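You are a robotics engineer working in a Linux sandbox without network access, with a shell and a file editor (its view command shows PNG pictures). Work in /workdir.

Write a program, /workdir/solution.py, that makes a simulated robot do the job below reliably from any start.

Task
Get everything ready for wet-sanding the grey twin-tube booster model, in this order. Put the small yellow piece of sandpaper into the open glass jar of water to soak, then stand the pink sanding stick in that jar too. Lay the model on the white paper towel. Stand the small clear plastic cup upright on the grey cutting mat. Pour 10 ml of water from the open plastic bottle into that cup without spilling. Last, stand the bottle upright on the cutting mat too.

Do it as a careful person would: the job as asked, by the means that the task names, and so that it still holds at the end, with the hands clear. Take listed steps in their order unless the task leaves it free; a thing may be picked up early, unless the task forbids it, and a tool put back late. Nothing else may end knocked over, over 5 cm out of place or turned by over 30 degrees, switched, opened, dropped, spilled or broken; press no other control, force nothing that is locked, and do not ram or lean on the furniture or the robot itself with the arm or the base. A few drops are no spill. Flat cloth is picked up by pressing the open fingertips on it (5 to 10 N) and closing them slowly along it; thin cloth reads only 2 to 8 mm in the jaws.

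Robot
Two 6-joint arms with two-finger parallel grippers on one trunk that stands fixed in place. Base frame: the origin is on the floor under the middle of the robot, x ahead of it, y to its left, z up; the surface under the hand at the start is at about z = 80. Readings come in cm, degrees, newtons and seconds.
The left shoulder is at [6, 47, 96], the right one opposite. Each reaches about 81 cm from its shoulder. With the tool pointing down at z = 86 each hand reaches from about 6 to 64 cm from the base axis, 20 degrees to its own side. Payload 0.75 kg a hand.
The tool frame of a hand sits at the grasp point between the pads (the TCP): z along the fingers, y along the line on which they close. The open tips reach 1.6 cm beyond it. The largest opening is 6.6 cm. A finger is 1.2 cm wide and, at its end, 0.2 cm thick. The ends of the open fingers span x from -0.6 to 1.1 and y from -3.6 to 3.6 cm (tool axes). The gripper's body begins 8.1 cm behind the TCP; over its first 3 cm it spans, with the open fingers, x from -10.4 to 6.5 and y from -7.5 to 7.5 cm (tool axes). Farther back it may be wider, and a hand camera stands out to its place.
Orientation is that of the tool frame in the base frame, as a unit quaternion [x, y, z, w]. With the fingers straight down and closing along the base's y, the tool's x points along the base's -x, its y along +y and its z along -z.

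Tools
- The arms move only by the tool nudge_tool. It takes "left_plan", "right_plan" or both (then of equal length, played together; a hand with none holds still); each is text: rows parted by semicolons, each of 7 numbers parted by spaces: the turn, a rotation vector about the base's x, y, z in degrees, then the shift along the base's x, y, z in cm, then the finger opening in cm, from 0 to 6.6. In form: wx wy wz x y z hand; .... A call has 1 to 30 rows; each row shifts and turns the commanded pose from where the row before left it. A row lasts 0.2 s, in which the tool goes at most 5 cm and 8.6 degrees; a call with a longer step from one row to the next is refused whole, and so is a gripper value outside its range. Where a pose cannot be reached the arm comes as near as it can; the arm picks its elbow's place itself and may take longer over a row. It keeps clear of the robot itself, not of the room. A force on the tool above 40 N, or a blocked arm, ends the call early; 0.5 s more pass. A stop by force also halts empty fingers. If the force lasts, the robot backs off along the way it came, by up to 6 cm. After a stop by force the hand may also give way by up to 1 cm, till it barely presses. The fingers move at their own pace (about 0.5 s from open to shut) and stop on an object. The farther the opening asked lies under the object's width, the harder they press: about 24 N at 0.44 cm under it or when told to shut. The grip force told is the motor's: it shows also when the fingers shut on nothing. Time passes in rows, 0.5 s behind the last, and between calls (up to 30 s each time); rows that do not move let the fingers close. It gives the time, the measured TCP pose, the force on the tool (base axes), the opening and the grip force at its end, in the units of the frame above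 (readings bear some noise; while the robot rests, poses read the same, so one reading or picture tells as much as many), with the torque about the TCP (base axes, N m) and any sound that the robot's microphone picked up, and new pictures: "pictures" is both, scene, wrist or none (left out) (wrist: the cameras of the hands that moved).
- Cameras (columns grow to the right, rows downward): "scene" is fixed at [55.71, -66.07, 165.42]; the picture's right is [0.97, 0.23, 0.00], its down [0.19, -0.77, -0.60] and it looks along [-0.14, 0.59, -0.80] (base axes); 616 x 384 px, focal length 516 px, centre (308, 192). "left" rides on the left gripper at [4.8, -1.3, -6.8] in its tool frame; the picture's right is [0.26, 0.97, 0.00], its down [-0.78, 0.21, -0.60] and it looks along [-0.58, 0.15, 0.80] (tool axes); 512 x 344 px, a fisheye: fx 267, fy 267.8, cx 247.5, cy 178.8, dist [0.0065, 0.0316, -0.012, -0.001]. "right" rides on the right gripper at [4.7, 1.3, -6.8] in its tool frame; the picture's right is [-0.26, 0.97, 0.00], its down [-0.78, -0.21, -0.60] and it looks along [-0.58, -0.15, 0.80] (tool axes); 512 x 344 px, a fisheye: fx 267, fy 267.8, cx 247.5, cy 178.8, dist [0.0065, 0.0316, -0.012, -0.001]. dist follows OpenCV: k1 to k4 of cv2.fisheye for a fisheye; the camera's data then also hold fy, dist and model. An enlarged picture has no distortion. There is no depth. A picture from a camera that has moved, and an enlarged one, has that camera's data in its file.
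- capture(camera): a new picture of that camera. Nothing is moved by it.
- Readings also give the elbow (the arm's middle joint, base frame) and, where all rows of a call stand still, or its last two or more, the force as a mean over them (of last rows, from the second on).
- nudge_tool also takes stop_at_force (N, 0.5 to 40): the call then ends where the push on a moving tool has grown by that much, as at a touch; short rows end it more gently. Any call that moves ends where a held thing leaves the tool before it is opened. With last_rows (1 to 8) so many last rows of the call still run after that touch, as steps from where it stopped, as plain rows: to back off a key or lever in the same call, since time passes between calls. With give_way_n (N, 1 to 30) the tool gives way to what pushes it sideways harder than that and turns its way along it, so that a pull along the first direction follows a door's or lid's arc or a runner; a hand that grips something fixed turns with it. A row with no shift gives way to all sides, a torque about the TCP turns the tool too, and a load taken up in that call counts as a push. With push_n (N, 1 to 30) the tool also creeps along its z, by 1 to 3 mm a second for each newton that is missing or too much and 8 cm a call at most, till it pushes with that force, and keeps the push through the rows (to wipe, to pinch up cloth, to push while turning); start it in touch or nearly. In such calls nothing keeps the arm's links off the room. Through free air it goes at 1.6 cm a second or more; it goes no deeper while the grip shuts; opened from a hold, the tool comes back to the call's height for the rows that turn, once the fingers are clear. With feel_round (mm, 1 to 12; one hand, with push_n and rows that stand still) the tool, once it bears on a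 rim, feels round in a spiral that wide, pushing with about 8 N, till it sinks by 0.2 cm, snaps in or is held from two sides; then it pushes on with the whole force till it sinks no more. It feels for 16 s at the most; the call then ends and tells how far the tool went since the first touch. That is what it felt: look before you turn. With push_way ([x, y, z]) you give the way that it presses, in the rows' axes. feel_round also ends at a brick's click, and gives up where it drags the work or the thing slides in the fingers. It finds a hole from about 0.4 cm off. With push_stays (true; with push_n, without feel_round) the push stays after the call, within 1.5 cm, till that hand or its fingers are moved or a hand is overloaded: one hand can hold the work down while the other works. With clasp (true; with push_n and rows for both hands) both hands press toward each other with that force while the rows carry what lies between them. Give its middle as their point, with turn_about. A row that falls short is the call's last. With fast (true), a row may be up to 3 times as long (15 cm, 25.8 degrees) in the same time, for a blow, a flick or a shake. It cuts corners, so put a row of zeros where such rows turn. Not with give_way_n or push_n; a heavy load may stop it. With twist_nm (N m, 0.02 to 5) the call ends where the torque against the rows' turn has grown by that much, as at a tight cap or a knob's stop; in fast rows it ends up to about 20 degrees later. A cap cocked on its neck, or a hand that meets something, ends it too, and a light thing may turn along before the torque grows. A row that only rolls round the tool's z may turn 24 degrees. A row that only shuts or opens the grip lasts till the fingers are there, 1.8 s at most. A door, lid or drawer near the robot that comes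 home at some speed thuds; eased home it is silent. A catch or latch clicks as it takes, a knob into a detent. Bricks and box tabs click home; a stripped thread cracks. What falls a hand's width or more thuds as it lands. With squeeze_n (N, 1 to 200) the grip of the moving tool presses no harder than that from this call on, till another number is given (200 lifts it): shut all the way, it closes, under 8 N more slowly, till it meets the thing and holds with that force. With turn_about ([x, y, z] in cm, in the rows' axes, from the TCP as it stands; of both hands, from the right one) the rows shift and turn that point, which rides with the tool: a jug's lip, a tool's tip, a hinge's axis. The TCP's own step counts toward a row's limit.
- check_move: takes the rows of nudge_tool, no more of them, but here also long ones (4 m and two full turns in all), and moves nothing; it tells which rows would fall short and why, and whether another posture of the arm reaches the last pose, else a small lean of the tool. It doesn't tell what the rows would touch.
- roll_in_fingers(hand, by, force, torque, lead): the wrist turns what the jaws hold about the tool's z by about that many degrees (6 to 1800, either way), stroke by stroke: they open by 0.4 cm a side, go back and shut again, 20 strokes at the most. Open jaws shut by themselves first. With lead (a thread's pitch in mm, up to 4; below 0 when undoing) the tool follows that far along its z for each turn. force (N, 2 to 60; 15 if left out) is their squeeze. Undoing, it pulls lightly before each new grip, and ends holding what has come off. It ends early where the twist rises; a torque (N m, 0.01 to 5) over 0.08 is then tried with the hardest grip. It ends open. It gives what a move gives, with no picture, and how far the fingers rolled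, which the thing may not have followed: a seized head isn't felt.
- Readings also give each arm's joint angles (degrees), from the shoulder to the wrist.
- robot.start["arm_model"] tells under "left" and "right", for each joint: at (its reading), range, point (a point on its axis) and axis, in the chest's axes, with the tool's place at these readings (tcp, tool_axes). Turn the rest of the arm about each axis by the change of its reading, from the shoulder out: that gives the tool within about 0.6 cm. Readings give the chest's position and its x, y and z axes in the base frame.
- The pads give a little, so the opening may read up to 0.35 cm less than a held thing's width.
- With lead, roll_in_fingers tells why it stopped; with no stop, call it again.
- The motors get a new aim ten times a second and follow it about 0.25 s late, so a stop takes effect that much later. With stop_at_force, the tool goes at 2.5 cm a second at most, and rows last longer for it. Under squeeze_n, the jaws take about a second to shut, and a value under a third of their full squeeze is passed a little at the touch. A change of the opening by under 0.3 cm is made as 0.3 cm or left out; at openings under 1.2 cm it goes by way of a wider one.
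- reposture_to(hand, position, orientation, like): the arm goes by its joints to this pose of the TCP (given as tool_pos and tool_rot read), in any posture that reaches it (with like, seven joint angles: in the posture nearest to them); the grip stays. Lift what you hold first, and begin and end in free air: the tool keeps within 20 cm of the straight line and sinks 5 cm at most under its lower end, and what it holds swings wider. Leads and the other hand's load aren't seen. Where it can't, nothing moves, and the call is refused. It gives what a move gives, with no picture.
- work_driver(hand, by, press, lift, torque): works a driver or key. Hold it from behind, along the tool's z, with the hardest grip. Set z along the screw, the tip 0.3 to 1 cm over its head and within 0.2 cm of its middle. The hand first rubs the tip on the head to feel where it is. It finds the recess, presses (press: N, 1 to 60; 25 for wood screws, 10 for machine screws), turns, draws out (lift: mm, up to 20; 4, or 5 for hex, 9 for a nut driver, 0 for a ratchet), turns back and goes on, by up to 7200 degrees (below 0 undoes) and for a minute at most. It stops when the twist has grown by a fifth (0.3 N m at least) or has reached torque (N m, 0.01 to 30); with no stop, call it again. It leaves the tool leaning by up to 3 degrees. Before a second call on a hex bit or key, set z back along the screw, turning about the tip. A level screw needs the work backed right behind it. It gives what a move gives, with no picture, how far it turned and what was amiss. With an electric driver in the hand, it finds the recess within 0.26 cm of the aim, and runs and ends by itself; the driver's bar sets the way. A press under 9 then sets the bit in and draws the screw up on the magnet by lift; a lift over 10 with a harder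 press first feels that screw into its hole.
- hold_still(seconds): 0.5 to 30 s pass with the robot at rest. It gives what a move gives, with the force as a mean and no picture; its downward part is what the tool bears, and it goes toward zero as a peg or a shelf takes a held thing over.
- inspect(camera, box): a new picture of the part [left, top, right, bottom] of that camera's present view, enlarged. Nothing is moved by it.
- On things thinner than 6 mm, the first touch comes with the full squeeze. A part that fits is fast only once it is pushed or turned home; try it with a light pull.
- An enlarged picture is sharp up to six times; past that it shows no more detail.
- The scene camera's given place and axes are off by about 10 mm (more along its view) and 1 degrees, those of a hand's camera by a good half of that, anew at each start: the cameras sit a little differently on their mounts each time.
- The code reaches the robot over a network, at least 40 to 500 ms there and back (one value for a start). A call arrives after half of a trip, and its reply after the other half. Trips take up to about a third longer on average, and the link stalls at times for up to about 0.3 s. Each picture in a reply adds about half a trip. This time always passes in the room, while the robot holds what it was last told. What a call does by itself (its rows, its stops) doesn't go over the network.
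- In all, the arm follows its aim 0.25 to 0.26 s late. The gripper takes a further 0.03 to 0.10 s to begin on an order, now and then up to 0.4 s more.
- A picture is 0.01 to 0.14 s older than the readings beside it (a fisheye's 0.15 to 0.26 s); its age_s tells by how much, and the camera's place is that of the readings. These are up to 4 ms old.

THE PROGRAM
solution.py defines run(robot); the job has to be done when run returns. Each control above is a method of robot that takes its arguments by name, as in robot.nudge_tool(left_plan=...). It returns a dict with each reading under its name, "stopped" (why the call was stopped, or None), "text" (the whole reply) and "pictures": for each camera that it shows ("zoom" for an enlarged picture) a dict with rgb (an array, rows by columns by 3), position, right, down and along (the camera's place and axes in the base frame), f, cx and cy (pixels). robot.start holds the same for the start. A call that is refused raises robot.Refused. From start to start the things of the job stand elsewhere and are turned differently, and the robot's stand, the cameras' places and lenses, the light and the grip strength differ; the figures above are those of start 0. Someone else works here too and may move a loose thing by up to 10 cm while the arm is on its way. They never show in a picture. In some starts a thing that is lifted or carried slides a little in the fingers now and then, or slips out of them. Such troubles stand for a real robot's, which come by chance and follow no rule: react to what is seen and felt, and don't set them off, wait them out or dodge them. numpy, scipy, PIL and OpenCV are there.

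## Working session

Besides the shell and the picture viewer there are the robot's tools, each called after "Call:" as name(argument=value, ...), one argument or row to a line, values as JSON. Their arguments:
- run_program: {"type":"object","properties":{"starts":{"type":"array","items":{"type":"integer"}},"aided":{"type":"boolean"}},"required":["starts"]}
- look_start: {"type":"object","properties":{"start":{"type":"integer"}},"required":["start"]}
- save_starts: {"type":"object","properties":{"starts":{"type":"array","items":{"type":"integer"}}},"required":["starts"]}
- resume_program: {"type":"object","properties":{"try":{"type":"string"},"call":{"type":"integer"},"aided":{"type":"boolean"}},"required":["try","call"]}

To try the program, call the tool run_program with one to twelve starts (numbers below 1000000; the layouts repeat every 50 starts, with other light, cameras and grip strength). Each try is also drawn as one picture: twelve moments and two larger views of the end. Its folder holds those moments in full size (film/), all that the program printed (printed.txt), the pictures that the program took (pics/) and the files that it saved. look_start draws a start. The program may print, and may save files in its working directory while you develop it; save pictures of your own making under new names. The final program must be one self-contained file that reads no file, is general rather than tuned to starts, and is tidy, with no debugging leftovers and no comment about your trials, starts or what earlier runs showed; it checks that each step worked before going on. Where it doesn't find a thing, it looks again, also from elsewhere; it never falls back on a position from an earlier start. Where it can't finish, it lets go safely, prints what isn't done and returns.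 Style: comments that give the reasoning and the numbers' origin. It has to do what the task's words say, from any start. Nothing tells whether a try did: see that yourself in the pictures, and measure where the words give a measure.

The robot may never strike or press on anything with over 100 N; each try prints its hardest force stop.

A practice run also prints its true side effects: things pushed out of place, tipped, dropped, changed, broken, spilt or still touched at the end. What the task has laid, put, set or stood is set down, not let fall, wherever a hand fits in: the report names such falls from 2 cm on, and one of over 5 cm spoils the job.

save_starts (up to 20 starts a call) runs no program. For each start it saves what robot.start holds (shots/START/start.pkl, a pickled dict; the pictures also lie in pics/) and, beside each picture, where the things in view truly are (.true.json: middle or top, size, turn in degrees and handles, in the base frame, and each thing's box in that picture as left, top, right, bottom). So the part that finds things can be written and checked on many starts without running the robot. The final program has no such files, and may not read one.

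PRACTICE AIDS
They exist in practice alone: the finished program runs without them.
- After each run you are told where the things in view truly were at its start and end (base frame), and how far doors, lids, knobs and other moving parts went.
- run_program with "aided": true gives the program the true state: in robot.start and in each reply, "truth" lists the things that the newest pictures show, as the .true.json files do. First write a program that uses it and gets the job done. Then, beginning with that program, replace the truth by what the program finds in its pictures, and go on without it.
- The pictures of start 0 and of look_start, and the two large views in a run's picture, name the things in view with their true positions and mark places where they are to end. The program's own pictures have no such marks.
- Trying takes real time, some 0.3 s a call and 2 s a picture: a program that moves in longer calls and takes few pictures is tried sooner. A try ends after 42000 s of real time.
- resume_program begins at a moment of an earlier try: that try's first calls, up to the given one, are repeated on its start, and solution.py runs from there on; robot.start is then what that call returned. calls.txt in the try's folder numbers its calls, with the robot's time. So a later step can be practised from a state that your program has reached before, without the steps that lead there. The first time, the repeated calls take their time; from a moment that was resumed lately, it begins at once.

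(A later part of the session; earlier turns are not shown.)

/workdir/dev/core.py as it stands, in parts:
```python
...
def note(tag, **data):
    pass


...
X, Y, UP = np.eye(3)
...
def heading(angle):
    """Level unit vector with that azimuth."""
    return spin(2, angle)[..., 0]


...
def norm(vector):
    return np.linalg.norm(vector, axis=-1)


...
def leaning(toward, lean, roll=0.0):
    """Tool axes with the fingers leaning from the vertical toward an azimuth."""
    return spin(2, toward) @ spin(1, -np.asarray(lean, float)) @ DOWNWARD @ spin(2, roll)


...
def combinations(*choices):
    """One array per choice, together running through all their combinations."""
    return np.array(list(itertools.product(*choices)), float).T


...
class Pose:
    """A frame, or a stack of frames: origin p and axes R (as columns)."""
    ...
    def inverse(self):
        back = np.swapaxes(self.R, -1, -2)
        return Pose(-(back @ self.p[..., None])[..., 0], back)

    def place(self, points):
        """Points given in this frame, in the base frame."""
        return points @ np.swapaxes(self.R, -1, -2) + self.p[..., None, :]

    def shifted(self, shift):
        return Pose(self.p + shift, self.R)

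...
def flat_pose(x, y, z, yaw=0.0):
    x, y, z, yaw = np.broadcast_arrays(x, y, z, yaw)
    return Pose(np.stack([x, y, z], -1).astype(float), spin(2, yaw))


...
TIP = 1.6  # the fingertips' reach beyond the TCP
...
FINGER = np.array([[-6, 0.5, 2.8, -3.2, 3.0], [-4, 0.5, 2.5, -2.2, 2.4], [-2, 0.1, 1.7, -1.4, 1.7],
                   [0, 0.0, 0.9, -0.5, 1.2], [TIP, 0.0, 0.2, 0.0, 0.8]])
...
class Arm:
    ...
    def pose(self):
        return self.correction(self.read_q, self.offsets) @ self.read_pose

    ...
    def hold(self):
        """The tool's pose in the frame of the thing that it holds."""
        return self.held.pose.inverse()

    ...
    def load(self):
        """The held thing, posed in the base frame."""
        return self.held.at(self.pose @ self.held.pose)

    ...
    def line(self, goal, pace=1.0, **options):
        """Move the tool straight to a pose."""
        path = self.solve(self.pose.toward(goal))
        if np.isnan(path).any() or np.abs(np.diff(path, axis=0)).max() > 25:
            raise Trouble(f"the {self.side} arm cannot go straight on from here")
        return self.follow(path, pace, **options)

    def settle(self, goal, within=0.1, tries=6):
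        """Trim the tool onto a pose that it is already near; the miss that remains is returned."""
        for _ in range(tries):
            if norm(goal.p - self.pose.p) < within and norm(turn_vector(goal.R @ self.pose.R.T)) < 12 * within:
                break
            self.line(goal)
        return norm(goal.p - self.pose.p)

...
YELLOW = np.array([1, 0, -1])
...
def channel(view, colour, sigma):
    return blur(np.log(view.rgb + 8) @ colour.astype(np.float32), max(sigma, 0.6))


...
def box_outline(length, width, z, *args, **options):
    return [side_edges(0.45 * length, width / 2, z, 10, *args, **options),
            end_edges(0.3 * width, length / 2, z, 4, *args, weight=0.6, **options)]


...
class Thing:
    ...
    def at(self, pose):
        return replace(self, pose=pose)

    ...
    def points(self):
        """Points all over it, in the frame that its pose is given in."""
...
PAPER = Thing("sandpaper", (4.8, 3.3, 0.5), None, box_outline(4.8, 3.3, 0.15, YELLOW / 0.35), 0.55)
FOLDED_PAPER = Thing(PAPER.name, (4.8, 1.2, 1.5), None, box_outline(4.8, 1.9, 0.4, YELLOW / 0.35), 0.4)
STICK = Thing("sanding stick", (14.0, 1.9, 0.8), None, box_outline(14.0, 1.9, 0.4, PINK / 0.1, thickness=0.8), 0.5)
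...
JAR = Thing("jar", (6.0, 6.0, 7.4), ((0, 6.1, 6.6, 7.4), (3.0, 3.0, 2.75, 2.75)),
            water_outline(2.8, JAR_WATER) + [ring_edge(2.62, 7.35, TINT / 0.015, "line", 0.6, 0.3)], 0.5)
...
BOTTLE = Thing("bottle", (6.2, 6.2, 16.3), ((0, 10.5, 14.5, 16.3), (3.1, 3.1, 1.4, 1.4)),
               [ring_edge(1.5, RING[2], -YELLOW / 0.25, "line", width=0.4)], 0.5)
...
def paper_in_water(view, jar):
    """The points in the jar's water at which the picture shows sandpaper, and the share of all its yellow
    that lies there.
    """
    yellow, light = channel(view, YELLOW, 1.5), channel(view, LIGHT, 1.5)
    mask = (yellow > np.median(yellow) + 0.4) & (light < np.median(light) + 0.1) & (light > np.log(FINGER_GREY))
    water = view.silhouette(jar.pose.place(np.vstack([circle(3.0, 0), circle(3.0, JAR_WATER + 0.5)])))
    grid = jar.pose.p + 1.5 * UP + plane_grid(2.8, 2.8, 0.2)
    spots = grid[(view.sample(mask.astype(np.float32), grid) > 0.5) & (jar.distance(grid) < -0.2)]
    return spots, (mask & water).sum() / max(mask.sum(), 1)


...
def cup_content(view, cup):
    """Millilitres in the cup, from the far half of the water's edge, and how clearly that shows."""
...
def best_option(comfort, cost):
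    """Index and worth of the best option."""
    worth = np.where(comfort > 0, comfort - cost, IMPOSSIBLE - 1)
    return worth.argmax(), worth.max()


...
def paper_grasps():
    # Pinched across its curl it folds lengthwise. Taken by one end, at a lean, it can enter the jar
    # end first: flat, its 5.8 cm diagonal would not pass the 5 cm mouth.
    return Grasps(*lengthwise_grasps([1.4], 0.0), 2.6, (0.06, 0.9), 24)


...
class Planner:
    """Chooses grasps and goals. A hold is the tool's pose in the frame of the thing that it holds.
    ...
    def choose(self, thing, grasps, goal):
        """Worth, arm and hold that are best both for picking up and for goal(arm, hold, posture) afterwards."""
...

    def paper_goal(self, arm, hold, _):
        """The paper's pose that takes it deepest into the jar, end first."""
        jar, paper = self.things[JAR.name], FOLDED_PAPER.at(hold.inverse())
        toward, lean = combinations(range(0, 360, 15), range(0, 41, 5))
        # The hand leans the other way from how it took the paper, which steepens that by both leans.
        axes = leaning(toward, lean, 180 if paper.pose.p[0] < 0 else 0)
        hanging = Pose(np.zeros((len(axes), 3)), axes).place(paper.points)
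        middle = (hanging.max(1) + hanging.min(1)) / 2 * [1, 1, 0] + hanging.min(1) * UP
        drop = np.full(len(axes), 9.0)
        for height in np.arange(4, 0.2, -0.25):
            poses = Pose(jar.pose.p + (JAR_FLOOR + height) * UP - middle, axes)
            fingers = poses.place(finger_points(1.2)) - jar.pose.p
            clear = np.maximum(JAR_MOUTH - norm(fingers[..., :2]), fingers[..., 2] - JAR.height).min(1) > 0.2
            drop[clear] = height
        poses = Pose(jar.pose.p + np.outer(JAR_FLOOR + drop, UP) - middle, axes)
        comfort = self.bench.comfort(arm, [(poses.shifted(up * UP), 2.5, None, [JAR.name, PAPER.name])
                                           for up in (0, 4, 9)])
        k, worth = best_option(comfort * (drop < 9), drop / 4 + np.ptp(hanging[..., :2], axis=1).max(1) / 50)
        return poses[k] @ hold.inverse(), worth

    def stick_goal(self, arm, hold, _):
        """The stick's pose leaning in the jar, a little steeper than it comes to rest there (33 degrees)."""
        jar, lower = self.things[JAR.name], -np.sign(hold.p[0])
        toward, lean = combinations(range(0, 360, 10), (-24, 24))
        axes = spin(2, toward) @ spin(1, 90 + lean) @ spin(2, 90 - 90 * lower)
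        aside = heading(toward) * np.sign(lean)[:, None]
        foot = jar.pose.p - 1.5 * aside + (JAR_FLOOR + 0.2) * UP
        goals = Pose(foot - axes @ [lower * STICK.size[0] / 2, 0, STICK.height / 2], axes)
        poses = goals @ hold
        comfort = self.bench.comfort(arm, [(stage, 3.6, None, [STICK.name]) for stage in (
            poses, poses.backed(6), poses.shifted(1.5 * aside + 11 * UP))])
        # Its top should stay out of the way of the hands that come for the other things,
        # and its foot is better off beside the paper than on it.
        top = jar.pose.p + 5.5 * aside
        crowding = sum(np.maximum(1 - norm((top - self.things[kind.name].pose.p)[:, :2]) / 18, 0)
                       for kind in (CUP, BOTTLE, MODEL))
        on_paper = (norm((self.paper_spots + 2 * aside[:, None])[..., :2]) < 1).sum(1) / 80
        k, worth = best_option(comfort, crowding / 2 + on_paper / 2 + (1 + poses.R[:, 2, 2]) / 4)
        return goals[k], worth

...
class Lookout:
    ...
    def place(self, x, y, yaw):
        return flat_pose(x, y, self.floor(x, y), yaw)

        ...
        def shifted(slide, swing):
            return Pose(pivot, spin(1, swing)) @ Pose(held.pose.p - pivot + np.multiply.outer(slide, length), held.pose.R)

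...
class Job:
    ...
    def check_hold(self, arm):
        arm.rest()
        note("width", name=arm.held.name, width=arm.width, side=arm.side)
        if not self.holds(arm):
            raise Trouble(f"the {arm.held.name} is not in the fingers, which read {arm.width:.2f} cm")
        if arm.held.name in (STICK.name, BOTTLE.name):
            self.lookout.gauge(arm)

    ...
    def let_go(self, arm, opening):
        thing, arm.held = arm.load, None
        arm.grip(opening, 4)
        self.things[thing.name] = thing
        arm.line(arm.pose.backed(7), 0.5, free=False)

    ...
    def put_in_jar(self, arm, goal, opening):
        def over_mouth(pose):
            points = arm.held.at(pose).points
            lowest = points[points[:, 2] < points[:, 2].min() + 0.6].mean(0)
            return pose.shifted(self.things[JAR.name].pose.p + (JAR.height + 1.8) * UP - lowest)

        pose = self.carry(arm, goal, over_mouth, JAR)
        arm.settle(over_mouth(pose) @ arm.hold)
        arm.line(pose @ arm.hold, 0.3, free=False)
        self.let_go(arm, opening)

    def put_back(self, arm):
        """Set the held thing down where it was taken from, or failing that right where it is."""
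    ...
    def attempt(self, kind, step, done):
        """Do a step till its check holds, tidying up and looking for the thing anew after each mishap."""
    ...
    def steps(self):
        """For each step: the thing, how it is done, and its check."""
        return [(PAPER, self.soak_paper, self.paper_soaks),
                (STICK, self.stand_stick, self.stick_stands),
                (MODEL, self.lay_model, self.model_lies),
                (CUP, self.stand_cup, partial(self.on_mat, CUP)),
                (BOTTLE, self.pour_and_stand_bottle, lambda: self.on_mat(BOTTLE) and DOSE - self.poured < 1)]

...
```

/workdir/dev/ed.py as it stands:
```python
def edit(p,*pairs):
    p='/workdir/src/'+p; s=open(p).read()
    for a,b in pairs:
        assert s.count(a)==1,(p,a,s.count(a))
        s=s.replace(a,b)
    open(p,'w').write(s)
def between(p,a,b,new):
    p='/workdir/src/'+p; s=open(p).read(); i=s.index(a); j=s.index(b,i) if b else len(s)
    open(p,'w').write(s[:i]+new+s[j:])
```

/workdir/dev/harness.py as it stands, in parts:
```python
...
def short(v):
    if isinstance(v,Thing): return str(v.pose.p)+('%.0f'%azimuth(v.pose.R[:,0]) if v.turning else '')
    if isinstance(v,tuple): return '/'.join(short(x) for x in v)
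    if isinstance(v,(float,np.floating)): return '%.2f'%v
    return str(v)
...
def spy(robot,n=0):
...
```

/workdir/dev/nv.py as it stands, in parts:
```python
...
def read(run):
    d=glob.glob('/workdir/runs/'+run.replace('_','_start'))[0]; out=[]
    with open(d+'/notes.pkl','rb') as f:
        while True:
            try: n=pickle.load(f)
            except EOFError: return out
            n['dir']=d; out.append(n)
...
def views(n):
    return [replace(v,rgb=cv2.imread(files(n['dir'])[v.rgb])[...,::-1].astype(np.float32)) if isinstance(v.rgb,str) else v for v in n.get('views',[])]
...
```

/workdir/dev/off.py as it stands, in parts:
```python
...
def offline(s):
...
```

```bash
cd /workdir/dev; cat > x6.py <<'E'
from nv import *
for run in sys.argv[1].split(','):
    for n in [n for n in read(run) if n['tag']=='paper']:
        v=views(n)[0]; yellow, light = channel(v, YELLOW, 1.5), channel(v, LIGHT, 1.5)
        y=yellow-np.median(yellow); l=light-np.median(light)
        mask = (y > 0.4) & (l < 0.1) & (light > np.log(FINGER_GREY))
        if mask.sum()<50: continue
        print(run,'z %.1f'%n['truth']['curled sandpaper']['centre'][2],mask.sum(),'yellow',np.percentile(y[mask],[10,25,50,75,90]),'light',np.percentile(l[mask],[25,50,75]),'bench %.0f'%np.exp(np.median(light)))
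E
python3 x6.py 022_0,022_3,022_7,022_9,022_12,022_13,022_14,022_15,022_16,022_18,021_0,021_1,021_2,021_4,021_5,021_6,021_8,021_10,021_11,021_27,021_29,020_3,020_11,020_29; grep -n FINGER_GREY ../src/*.py | head -3
cat > x7.py <<'E'
from nv import *
for run in sys.argv[1].split(','):
    N=[n for n in read(run) if n['tag']=='cup']; cup=N[0]['stayed'][0]; v=views(N[-1])[0]
    print(run,'%.2f'%cup_content(v,cup)[1],[np.round(sorted([cup_content(v,cup.at(cup.pose.shifted(d*heading(a))))[1] for a in range(0,360,45)])[-3:],2).tolist() for d in (.5,1,2,4)])
E
python3 x7.py 022_0,022_3,022_7,022_9,022_12,022_15
```

```text
022_0 z 80.8 5826 yellow [0.41 0.43 0.45 0.47 0.49] light [-0.83 -0.78 -0.73] bench 171
022_3 z 81.9 3188 yellow [0.41 0.42 0.43 0.45 0.47] light [-0.91 -0.85 -0.83] bench 200
022_7 z 85.9 5668 yellow [0.8  1.02 1.17 1.3  1.36] light [-0.9  -0.82 -0.72] bench 197
022_9 z 80.7 5332 yellow [0.41 0.42 0.44 0.46 0.48] light [-0.83 -0.76 -0.71] bench 201
022_12 z 81.7 7063 yellow [0.42 0.43 0.46 0.49 0.5 ] light [-0.81 -0.77 -0.74] bench 210
022_13 z 80.8 8004 yellow [0.42 0.43 0.46 0.49 0.5 ] light [-0.85 -0.78 -0.73] bench 184
022_14 z 81.2 6644 yellow [0.42 0.44 0.46 0.48 0.49] light [-0.86 -0.79 -0.71] bench 219
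022_15 z 80.8 5031 yellow [0.41 0.43 0.45 0.48 0.49] light [-0.87 -0.8  -0.74] bench 210
022_16 z 80.8 4920 yellow [0.41 0.43 0.47 0.51 0.53] light [-0.86 -0.81 -0.77] bench 207
022_18 z 81.2 5307 yellow [0.41 0.42 0.44 0.48 0.53] light [-0.77 -0.72 -0.68] bench 163
021_0 z 82.3 5694 yellow [0.41 0.43 0.45 0.47 0.49] light [-0.85 -0.81 -0.77] bench 178
021_1 z 80.7 5999 yellow [0.41 0.42 0.45 0.47 0.49] light [-0.87 -0.79 -0.73] bench 171
021_2 z 84.6 6248 yellow [0.7  0.86 0.97 1.09 1.17] light [-0.92 -0.75 -0.61] bench 172
021_4 z 81.5 6210 yellow [0.42 0.45 0.48 0.5  0.52] light [-0.83 -0.76 -0.73] bench 173
021_5 z 81.5 3815 yellow [0.41 0.43 0.46 0.5  0.53] light [-0.8  -0.74 -0.66] bench 218
021_6 z 81.3 5505 yellow [0.41 0.42 0.43 0.45 0.47] light [-0.91 -0.86 -0.79] bench 174
021_8 z 80.8 4707 yellow [0.41 0.43 0.44 0.47 0.48] light [-0.88 -0.83 -0.79] bench 187
021_10 z 81.1 6063 yellow [0.42 0.43 0.45 0.47 0.49] light [-0.86 -0.79 -0.73] bench 200
021_11 z 81.3 5421 yellow [0.42 0.43 0.45 0.48 0.5 ] light [-0.83 -0.79 -0.75] bench 180
021_27 z 84.5 5837 yellow [0.63 0.73 0.84 0.93 1.  ] light [-0.76 -0.64 -0.53] bench 141
021_29 z 80.7 8269 yellow [0.42 0.43 0.46 0.49 0.51] light [-0.9  -0.82 -0.76] bench 157
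020_3 z 81.9 4137 yellow [0.41 0.42 0.44 0.46 0.48] light [-0.92 -0.89 -0.83] bench 201
020_11 z 81.2 5989 yellow [0.42 0.43 0.46 0.48 0.5 ] light [-0.87 -0.82 -0.78] bench 176
020_29 z 80.7 7493 yellow [0.41 0.43 0.45 0.48 0.5 ] light [-0.91 -0.82 -0.75] bench 154
../src/b_mat.py:5:FINGER_GREY = 45                    # the robot is darker than this, the mat is lighter
../src/b_mat.py:46:        seen = (top > FINGER_GREY + 10).astype(np.float32)
../src/b_mat.py:84:        step = (near_out - near_in) * (np.minimum(near_in, far_in) > FINGER_GREY - 10)
022_0 0.89 [[0.5099999904632568, 0.6899999976158142, 0.699999988079071], [0.17000000178813934, 0.3199999928474426, 0.38999998569488525], [0.25999999046325684, 0.27000001072883606, 0.28999999165534973], [0.25999999046325684, 0.30000001192092896, 0.3199999928474426]]
022_3 0.96 [[0.6000000238418579, 0.6800000071525574, 0.699999988079071], [0.27000001072883606, 0.3700000047683716, 0.49000000953674316], [0.14000000059604645, 0.17000000178813934, 0.20000000298023224], [0.14000000059604645, 0.14000000059604645, 0.17000000178813934]]
022_7 0.91 [[0.5199999809265137, 0.6200000047683716, 0.6200000047683716], [0.3199999928474426, 0.3799999952316284, 0.38999998569488525], [0.25, 0.2800000011920929, 0.33000001311302185], [0.20000000298023224, 0.20999999344348907, 0.25]]
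022_9 0.77 [[0.4399999976158142, 0.5600000023841858, 0.6299999952316284], [0.12999999523162842, 0.20000000298023224, 0.30000001192092896], [0.17000000178813934, 0.1899999976158142, 0.2199999988079071], [0.05999999865889549, 0.07999999821186066, 0.10999999940395355]]
022_12 0.94 [[0.6600000262260437, 0.6600000262260437, 0.7699999809265137], [0.12999999523162842, 0.23999999463558197, 0.5], [0.17000000178813934, 0.1899999976158142, 0.33000001311302185], [0.12999999523162842, 0.1599999964237213, 0.2199999988079071]]
022_15 0.93 [[0.38999998569488525, 0.8100000023841858, 0.9100000262260437], [0.25, 0.6700000166893005, 0.7200000286102295], [0.20000000298023224, 0.23000000417232513, 0.33000001311302185], [0.17000000178813934, 0.20999999344348907, 0.27000001072883606]]
```

```bash
cd /workdir/dev; cat > x8.py <<'E'
from harness import *
heights = np.linspace(-6, TIP, 60)
sections = np.array([np.interp(heights, FINGER[:, 0], column) for column in FINGER.T]).T
def fp(opening): return np.array([(x, side * (opening / 2 + y), z) for z, inner, outer, low, high in sections for side in (-1, 1) for y in (inner, outer) for x in (low, high)])
for op in (1.2,1.6,2.0):
  for roll in (0,180):
    out=[]
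    for lean in (0,10,20,30,40,50):
        axes=leaning(0,lean,roll); row=[]
        for depth in (1.0,1.5,2,2.5,3):
            p=Pose(axes@[-0.3,0,depth-TIP],axes).place(fp(op))
            row.append(np.hypot(np.maximum(2.5-norm(p[:,:2]),0),np.maximum(p[:,2],0)).min())
        out.append('%d:'%lean+str(np.round(row,2)))
    print(op,roll,*out)
E
python3 x8.py
```

```text
1.2 0 0:[0.94 0.72 0.5  0.25 0.01] 10:[0.83 0.62 0.4  0.19 0.  ] 20:[0.69 0.48 0.27 0.06 0.  ] 30:[0.51 0.31 0.12 0.   0.  ] 40:[0.29 0.1  0.   0.   0.  ] 50:[0.04 0.   0.   0.   0.  ]
1.2 180 0:[0.94 0.72 0.5  0.25 0.01] 10:[0.88 0.62 0.37 0.12 0.  ] 20:[0.72 0.47 0.21 0.   0.  ] 30:[0.52 0.26 0.04 0.   0.  ] 40:[0.27 0.03 0.   0.   0.  ] 50:[0.01 0.   0.   0.   0.  ]
1.6 0 0:[0.79 0.57 0.35 0.1  0.  ] 10:[0.68 0.47 0.25 0.05 0.  ] 20:[0.55 0.35 0.14 0.   0.  ] 30:[0.4  0.2  0.02 0.   0.  ] 40:[0.2  0.01 0.   0.   0.  ] 50:[0. 0. 0. 0. 0.]
1.6 180 0:[0.79 0.57 0.35 0.1  0.  ] 10:[0.73 0.48 0.23 0.   0.  ] 20:[0.6  0.35 0.1  0.   0.  ] 30:[0.42 0.17 0.   0.   0.  ] 40:[0.2 0.  0.  0.  0. ] 50:[0. 0. 0. 0. 0.]
2.0 0 0:[0.62 0.4  0.19 0.   0.  ] 10:[0.53 0.32 0.11 0.   0.  ] 20:[0.42 0.21 0.04 0.   0.  ] 30:[0.28 0.08 0.   0.   0.  ] 40:[0.1 0.  0.  0.  0. ] 50:[0. 0. 0. 0. 0.]
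2.0 180 0:[0.62 0.4  0.19 0.   0.  ] 10:[0.58 0.34 0.11 0.   0.  ] 20:[0.47 0.22 0.02 0.   0.  ] 30:[0.32 0.07 0.   0.   0.  ] 40:[0.13 0.   0.   0.   0.  ] 50:[0. 0. 0. 0. 0.]
```

```bash
cd /workdir/dev; cat > e1.py <<'E'
from ed import edit, between
between('g_plan.py','    def paper_goal(','    def stick_goal(','''    def paper_goal(self, arm, hold, _):
        """The paper's pose when it hangs steeply into the jar, with the fingers in the middle of the mouth."""
        toward, lean = combinations(range(0, 360, 15), range(0, 31, 5))
        # The hand leans the other way from how it took the paper, which steepens that by both leans.
        axes = leaning(toward, lean, 180 if hold.inverse().p[0] < 0 else 0)
        # This deep the fingers, once opened, keep 0.5 cm from the rim. If they strike it, water splashes out.
        depth = np.interp(lean, (0, 30), (2.0, 1.0))
        poses = Pose(self.things[JAR.name].pose.p + JAR.height * UP, axes) @ flat_pose(-0.3, 0, depth - TIP)
        comfort = self.bench.comfort(arm, [(poses.shifted(up * UP), 2.5, None, [JAR.name, PAPER.name])
                                           for up in (0, 4, 9)])
        goals = poses @ hold.inverse()
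        slope = np.degrees(np.arcsin(np.abs(goals.R[:, 2, 0])))
        k, worth = best_option(comfort, np.maximum(55 - slope, 0) / 40 + lean / 150)
        return goals[k], worth

''')
edit('j_job.py',('''            points = arm.held.at(pose).points
            lowest = points[points[:, 2] < points[:, 2].min() + 0.6].mean(0)
            return pose.shifted(self.things[JAR.name].pose.p + (JAR.height + 1.8) * UP - lowest)
''','''            """From here a straight line to the pose takes the lower end through the middle of the mouth."""
            length, _, height = arm.held.size
            end = pose.p + pose.R @ [-np.sign(pose.R[2, 0]) * length / 2, 0, height / 2]
            to_mouth = self.things[JAR.name].pose.p + JAR.height * UP - end
            return pose.shifted(to_mouth * (1 + 2.0 / to_mouth[2]))
'''),('''        arm.settle(over_mouth(pose) @ arm.hold)
''','''        arm.settle(over_mouth(pose) @ arm.hold, 0.15)
        note("over", name=arm.held.name, thing=arm.load, tool=arm.pose, jar=self.things[JAR.name], goal=pose,
             views=self.lookout.views(arm.load.middle, 5))
'''),('''        arm.line(pose @ arm.hold, 0.3, free=False)
        self.let_go(arm, opening)
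''','''        arm.line(pose @ arm.hold, 0.3, free=False)
        note("in", name=arm.held.name, miss=arm.load.pose.p - pose.p)
        self.let_go(arm, opening)
'''),('''        if arm.held.name in (STICK.name, BOTTLE.name):
''','''        note("held", name=arm.held.name, thing=arm.load, tool=arm.pose, views=self.lookout.views(arm.load.middle, 5) if arm.held.name == PAPER.name else [])
        if arm.held.name in (STICK.name, BOTTLE.name):
'''))
edit('e_things.py',('box_outline(4.8, 1.9, 0.4, YELLOW / 0.35), 0.4)','box_outline(4.8, 1.9, 0.4, YELLOW / 0.35), 0.4)'),
 ('(4.8, 1.2, 1.5), None','(4.8, 2.4, 1.0), None'),
 ('np.median(yellow) + 0.4)','np.median(yellow) + 0.27)'))
E
python3 e1.py; python3 build.py; cat >> harness.py <<'E'
def only(count):
    """stop after the first steps"""
    def work(self,left):
        for step in self.steps()[:count]: self.attempt(*step)
        core.note('end')
    Job.work=work
E
sed -i 's/    if isinstance(v,tuple)/    if isinstance(v,Pose): return str(v.p)\n    if isinstance(v,tuple)/' harness.py
cat > ../solution.py <<'E'
import sys; sys.path.insert(0,'/workdir/dev')
import core, harness
def run(robot):
    harness.only(1); core.run(harness.spy(robot))
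E
cat t3.py | head -50
```

```text
from off import *
import time,sys
lean=lambda P:int(np.degrees(np.arccos(-P.R[2,2])).round())
def pick(P,kind,gr,goal,tag=''):
    b=P.bench; t=b.things[kind.name]; t0=time.process_time()
    w0,a,h=P.choose(t,gr,goal)
    if a is None:
        if kind.profile and not tag: return pick(P,kind,gr,P.relay_goal(t,gr,goal),'RELAY ')+pick(P,kind,gr,goal,' ')
        raise Trouble(kind.name)
    g=t.pose@h; q=a.solve(g)
    c=b.comfort(a,[(g[None].backed(k),gr.opening,None,[t.name,BENCH]) for k in (0,3,6,10)])[0]
    G,w=goal(a,h,q); x=''
    if kind is BOTTLE and 'R' not in tag:
        (tw,tt),w2=P.pour_goal(a,h,q); x=f'pour {tw:.0f} {wrap(tt+azimuth(h.R[:,2])):.0f} w{w2:.1f}'
    if kind is not MODEL: P.vacant.append(t.pose.p)
    if kind is PAPER: del b.things[kind.name]
    else: b.things[kind.name]=kind.at(G)
    return f'{tag}{kind.name[-5:]} {a.side[0]}{lean(g):2d} c{c:.1f} w{w:.1f} {(G.p-b.mat.p)[:2].round() if kind in (CUP,BOTTLE) else ""}{x} {time.process_time()-t0:.0f}s| '
for s in eval(sys.argv[1]):
    b=offline(s); P=Planner(b); b.things[TOWEL.name]=b.towel; o=''
    for k,gr,goal in ((PAPER,paper_grasps(),P.paper_goal),(STICK,stick_grasps(),P.stick_goal),(MODEL,model_grasps(),P.model_goal),(CUP,cup_grasps(),None),(BOTTLE,bottle_grasps(),P.pour_and_stand)):
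        try: o+=pick(P,k,gr,goal or P.cup_goal())
        except (Trouble,KeyError) as e: o+='!!'+str(e)+' | '
    print(s,o,flush=True)
```

```bash
cd /workdir/dev; cat > x9.py <<'E'
from off import *
import time,sys
lean=lambda P:int(np.degrees(np.arccos(np.clip(-P.R[2,2],-1,1))).round())
o=[]
for s in range(35):
    b=offline(s); P=Planner(b); t=b.things[PAPER.name]; w,a,h=P.choose(t,paper_grasps(),P.paper_goal)
    if a is None: o.append('%d none'%s); continue
    G,w2=P.paper_goal(a,h,None)
    o.append('%d %s%s end%d %d+%d w%.1f'%(s,a.side[0],'b' if h.inverse().p[0]<0 else 'a',h.p[0]>0,lean(t.pose@h),lean(G@h),w))
print(' | '.join(o))
E
python3 x9.py
```

```text
0 rb end1 20+30 w0.3 | 1 rb end1 40+15 w0.5 | 2 rb end1 20+30 w0.3 | 3 rb end1 20+30 w0.3 | 4 rb end1 40+15 w0.5 | 5 rb end1 20+30 w0.3 | 6 rb end1 40+15 w0.5 | 7 rb end1 40+15 w0.5 | 8 rb end1 20+30 w0.3 | 9 rb end1 20+30 w0.3 | 10 rb end1 20+30 w0.3 | 11 rb end1 40+15 w0.5 | 12 rb end1 20+30 w0.3 | 13 rb end1 40+15 w0.8 | 14 rb end1 20+30 w0.3 | 15 rb end1 20+30 w0.3 | 16 rb end1 20+30 w0.3 | 17 ra end0 25+30 w0.4 | 18 rb end1 20+30 w0.3 | 19 rb end1 20+30 w0.3 | 20 rb end1 20+30 w0.3 | 21 rb end1 20+30 w0.3 | 22 rb end1 40+15 w0.8 | 23 rb end1 40+15 w0.5 | 24 rb end1 20+30 w0.3 | 25 rb end1 20+30 w0.3 | 26 rb end1 40+15 w0.8 | 27 rb end1 20+30 w0.3 | 28 rb end1 40+15 w0.5 | 29 rb end1 40+15 w0.8 | 30 rb end1 20+30 w0.3 | 31 rb end1 40+15 w0.8 | 32 rb end1 20+30 w0.3 | 33 rb end1 20+30 w0.3 | 34 rb end1 40+15 w0.8
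```

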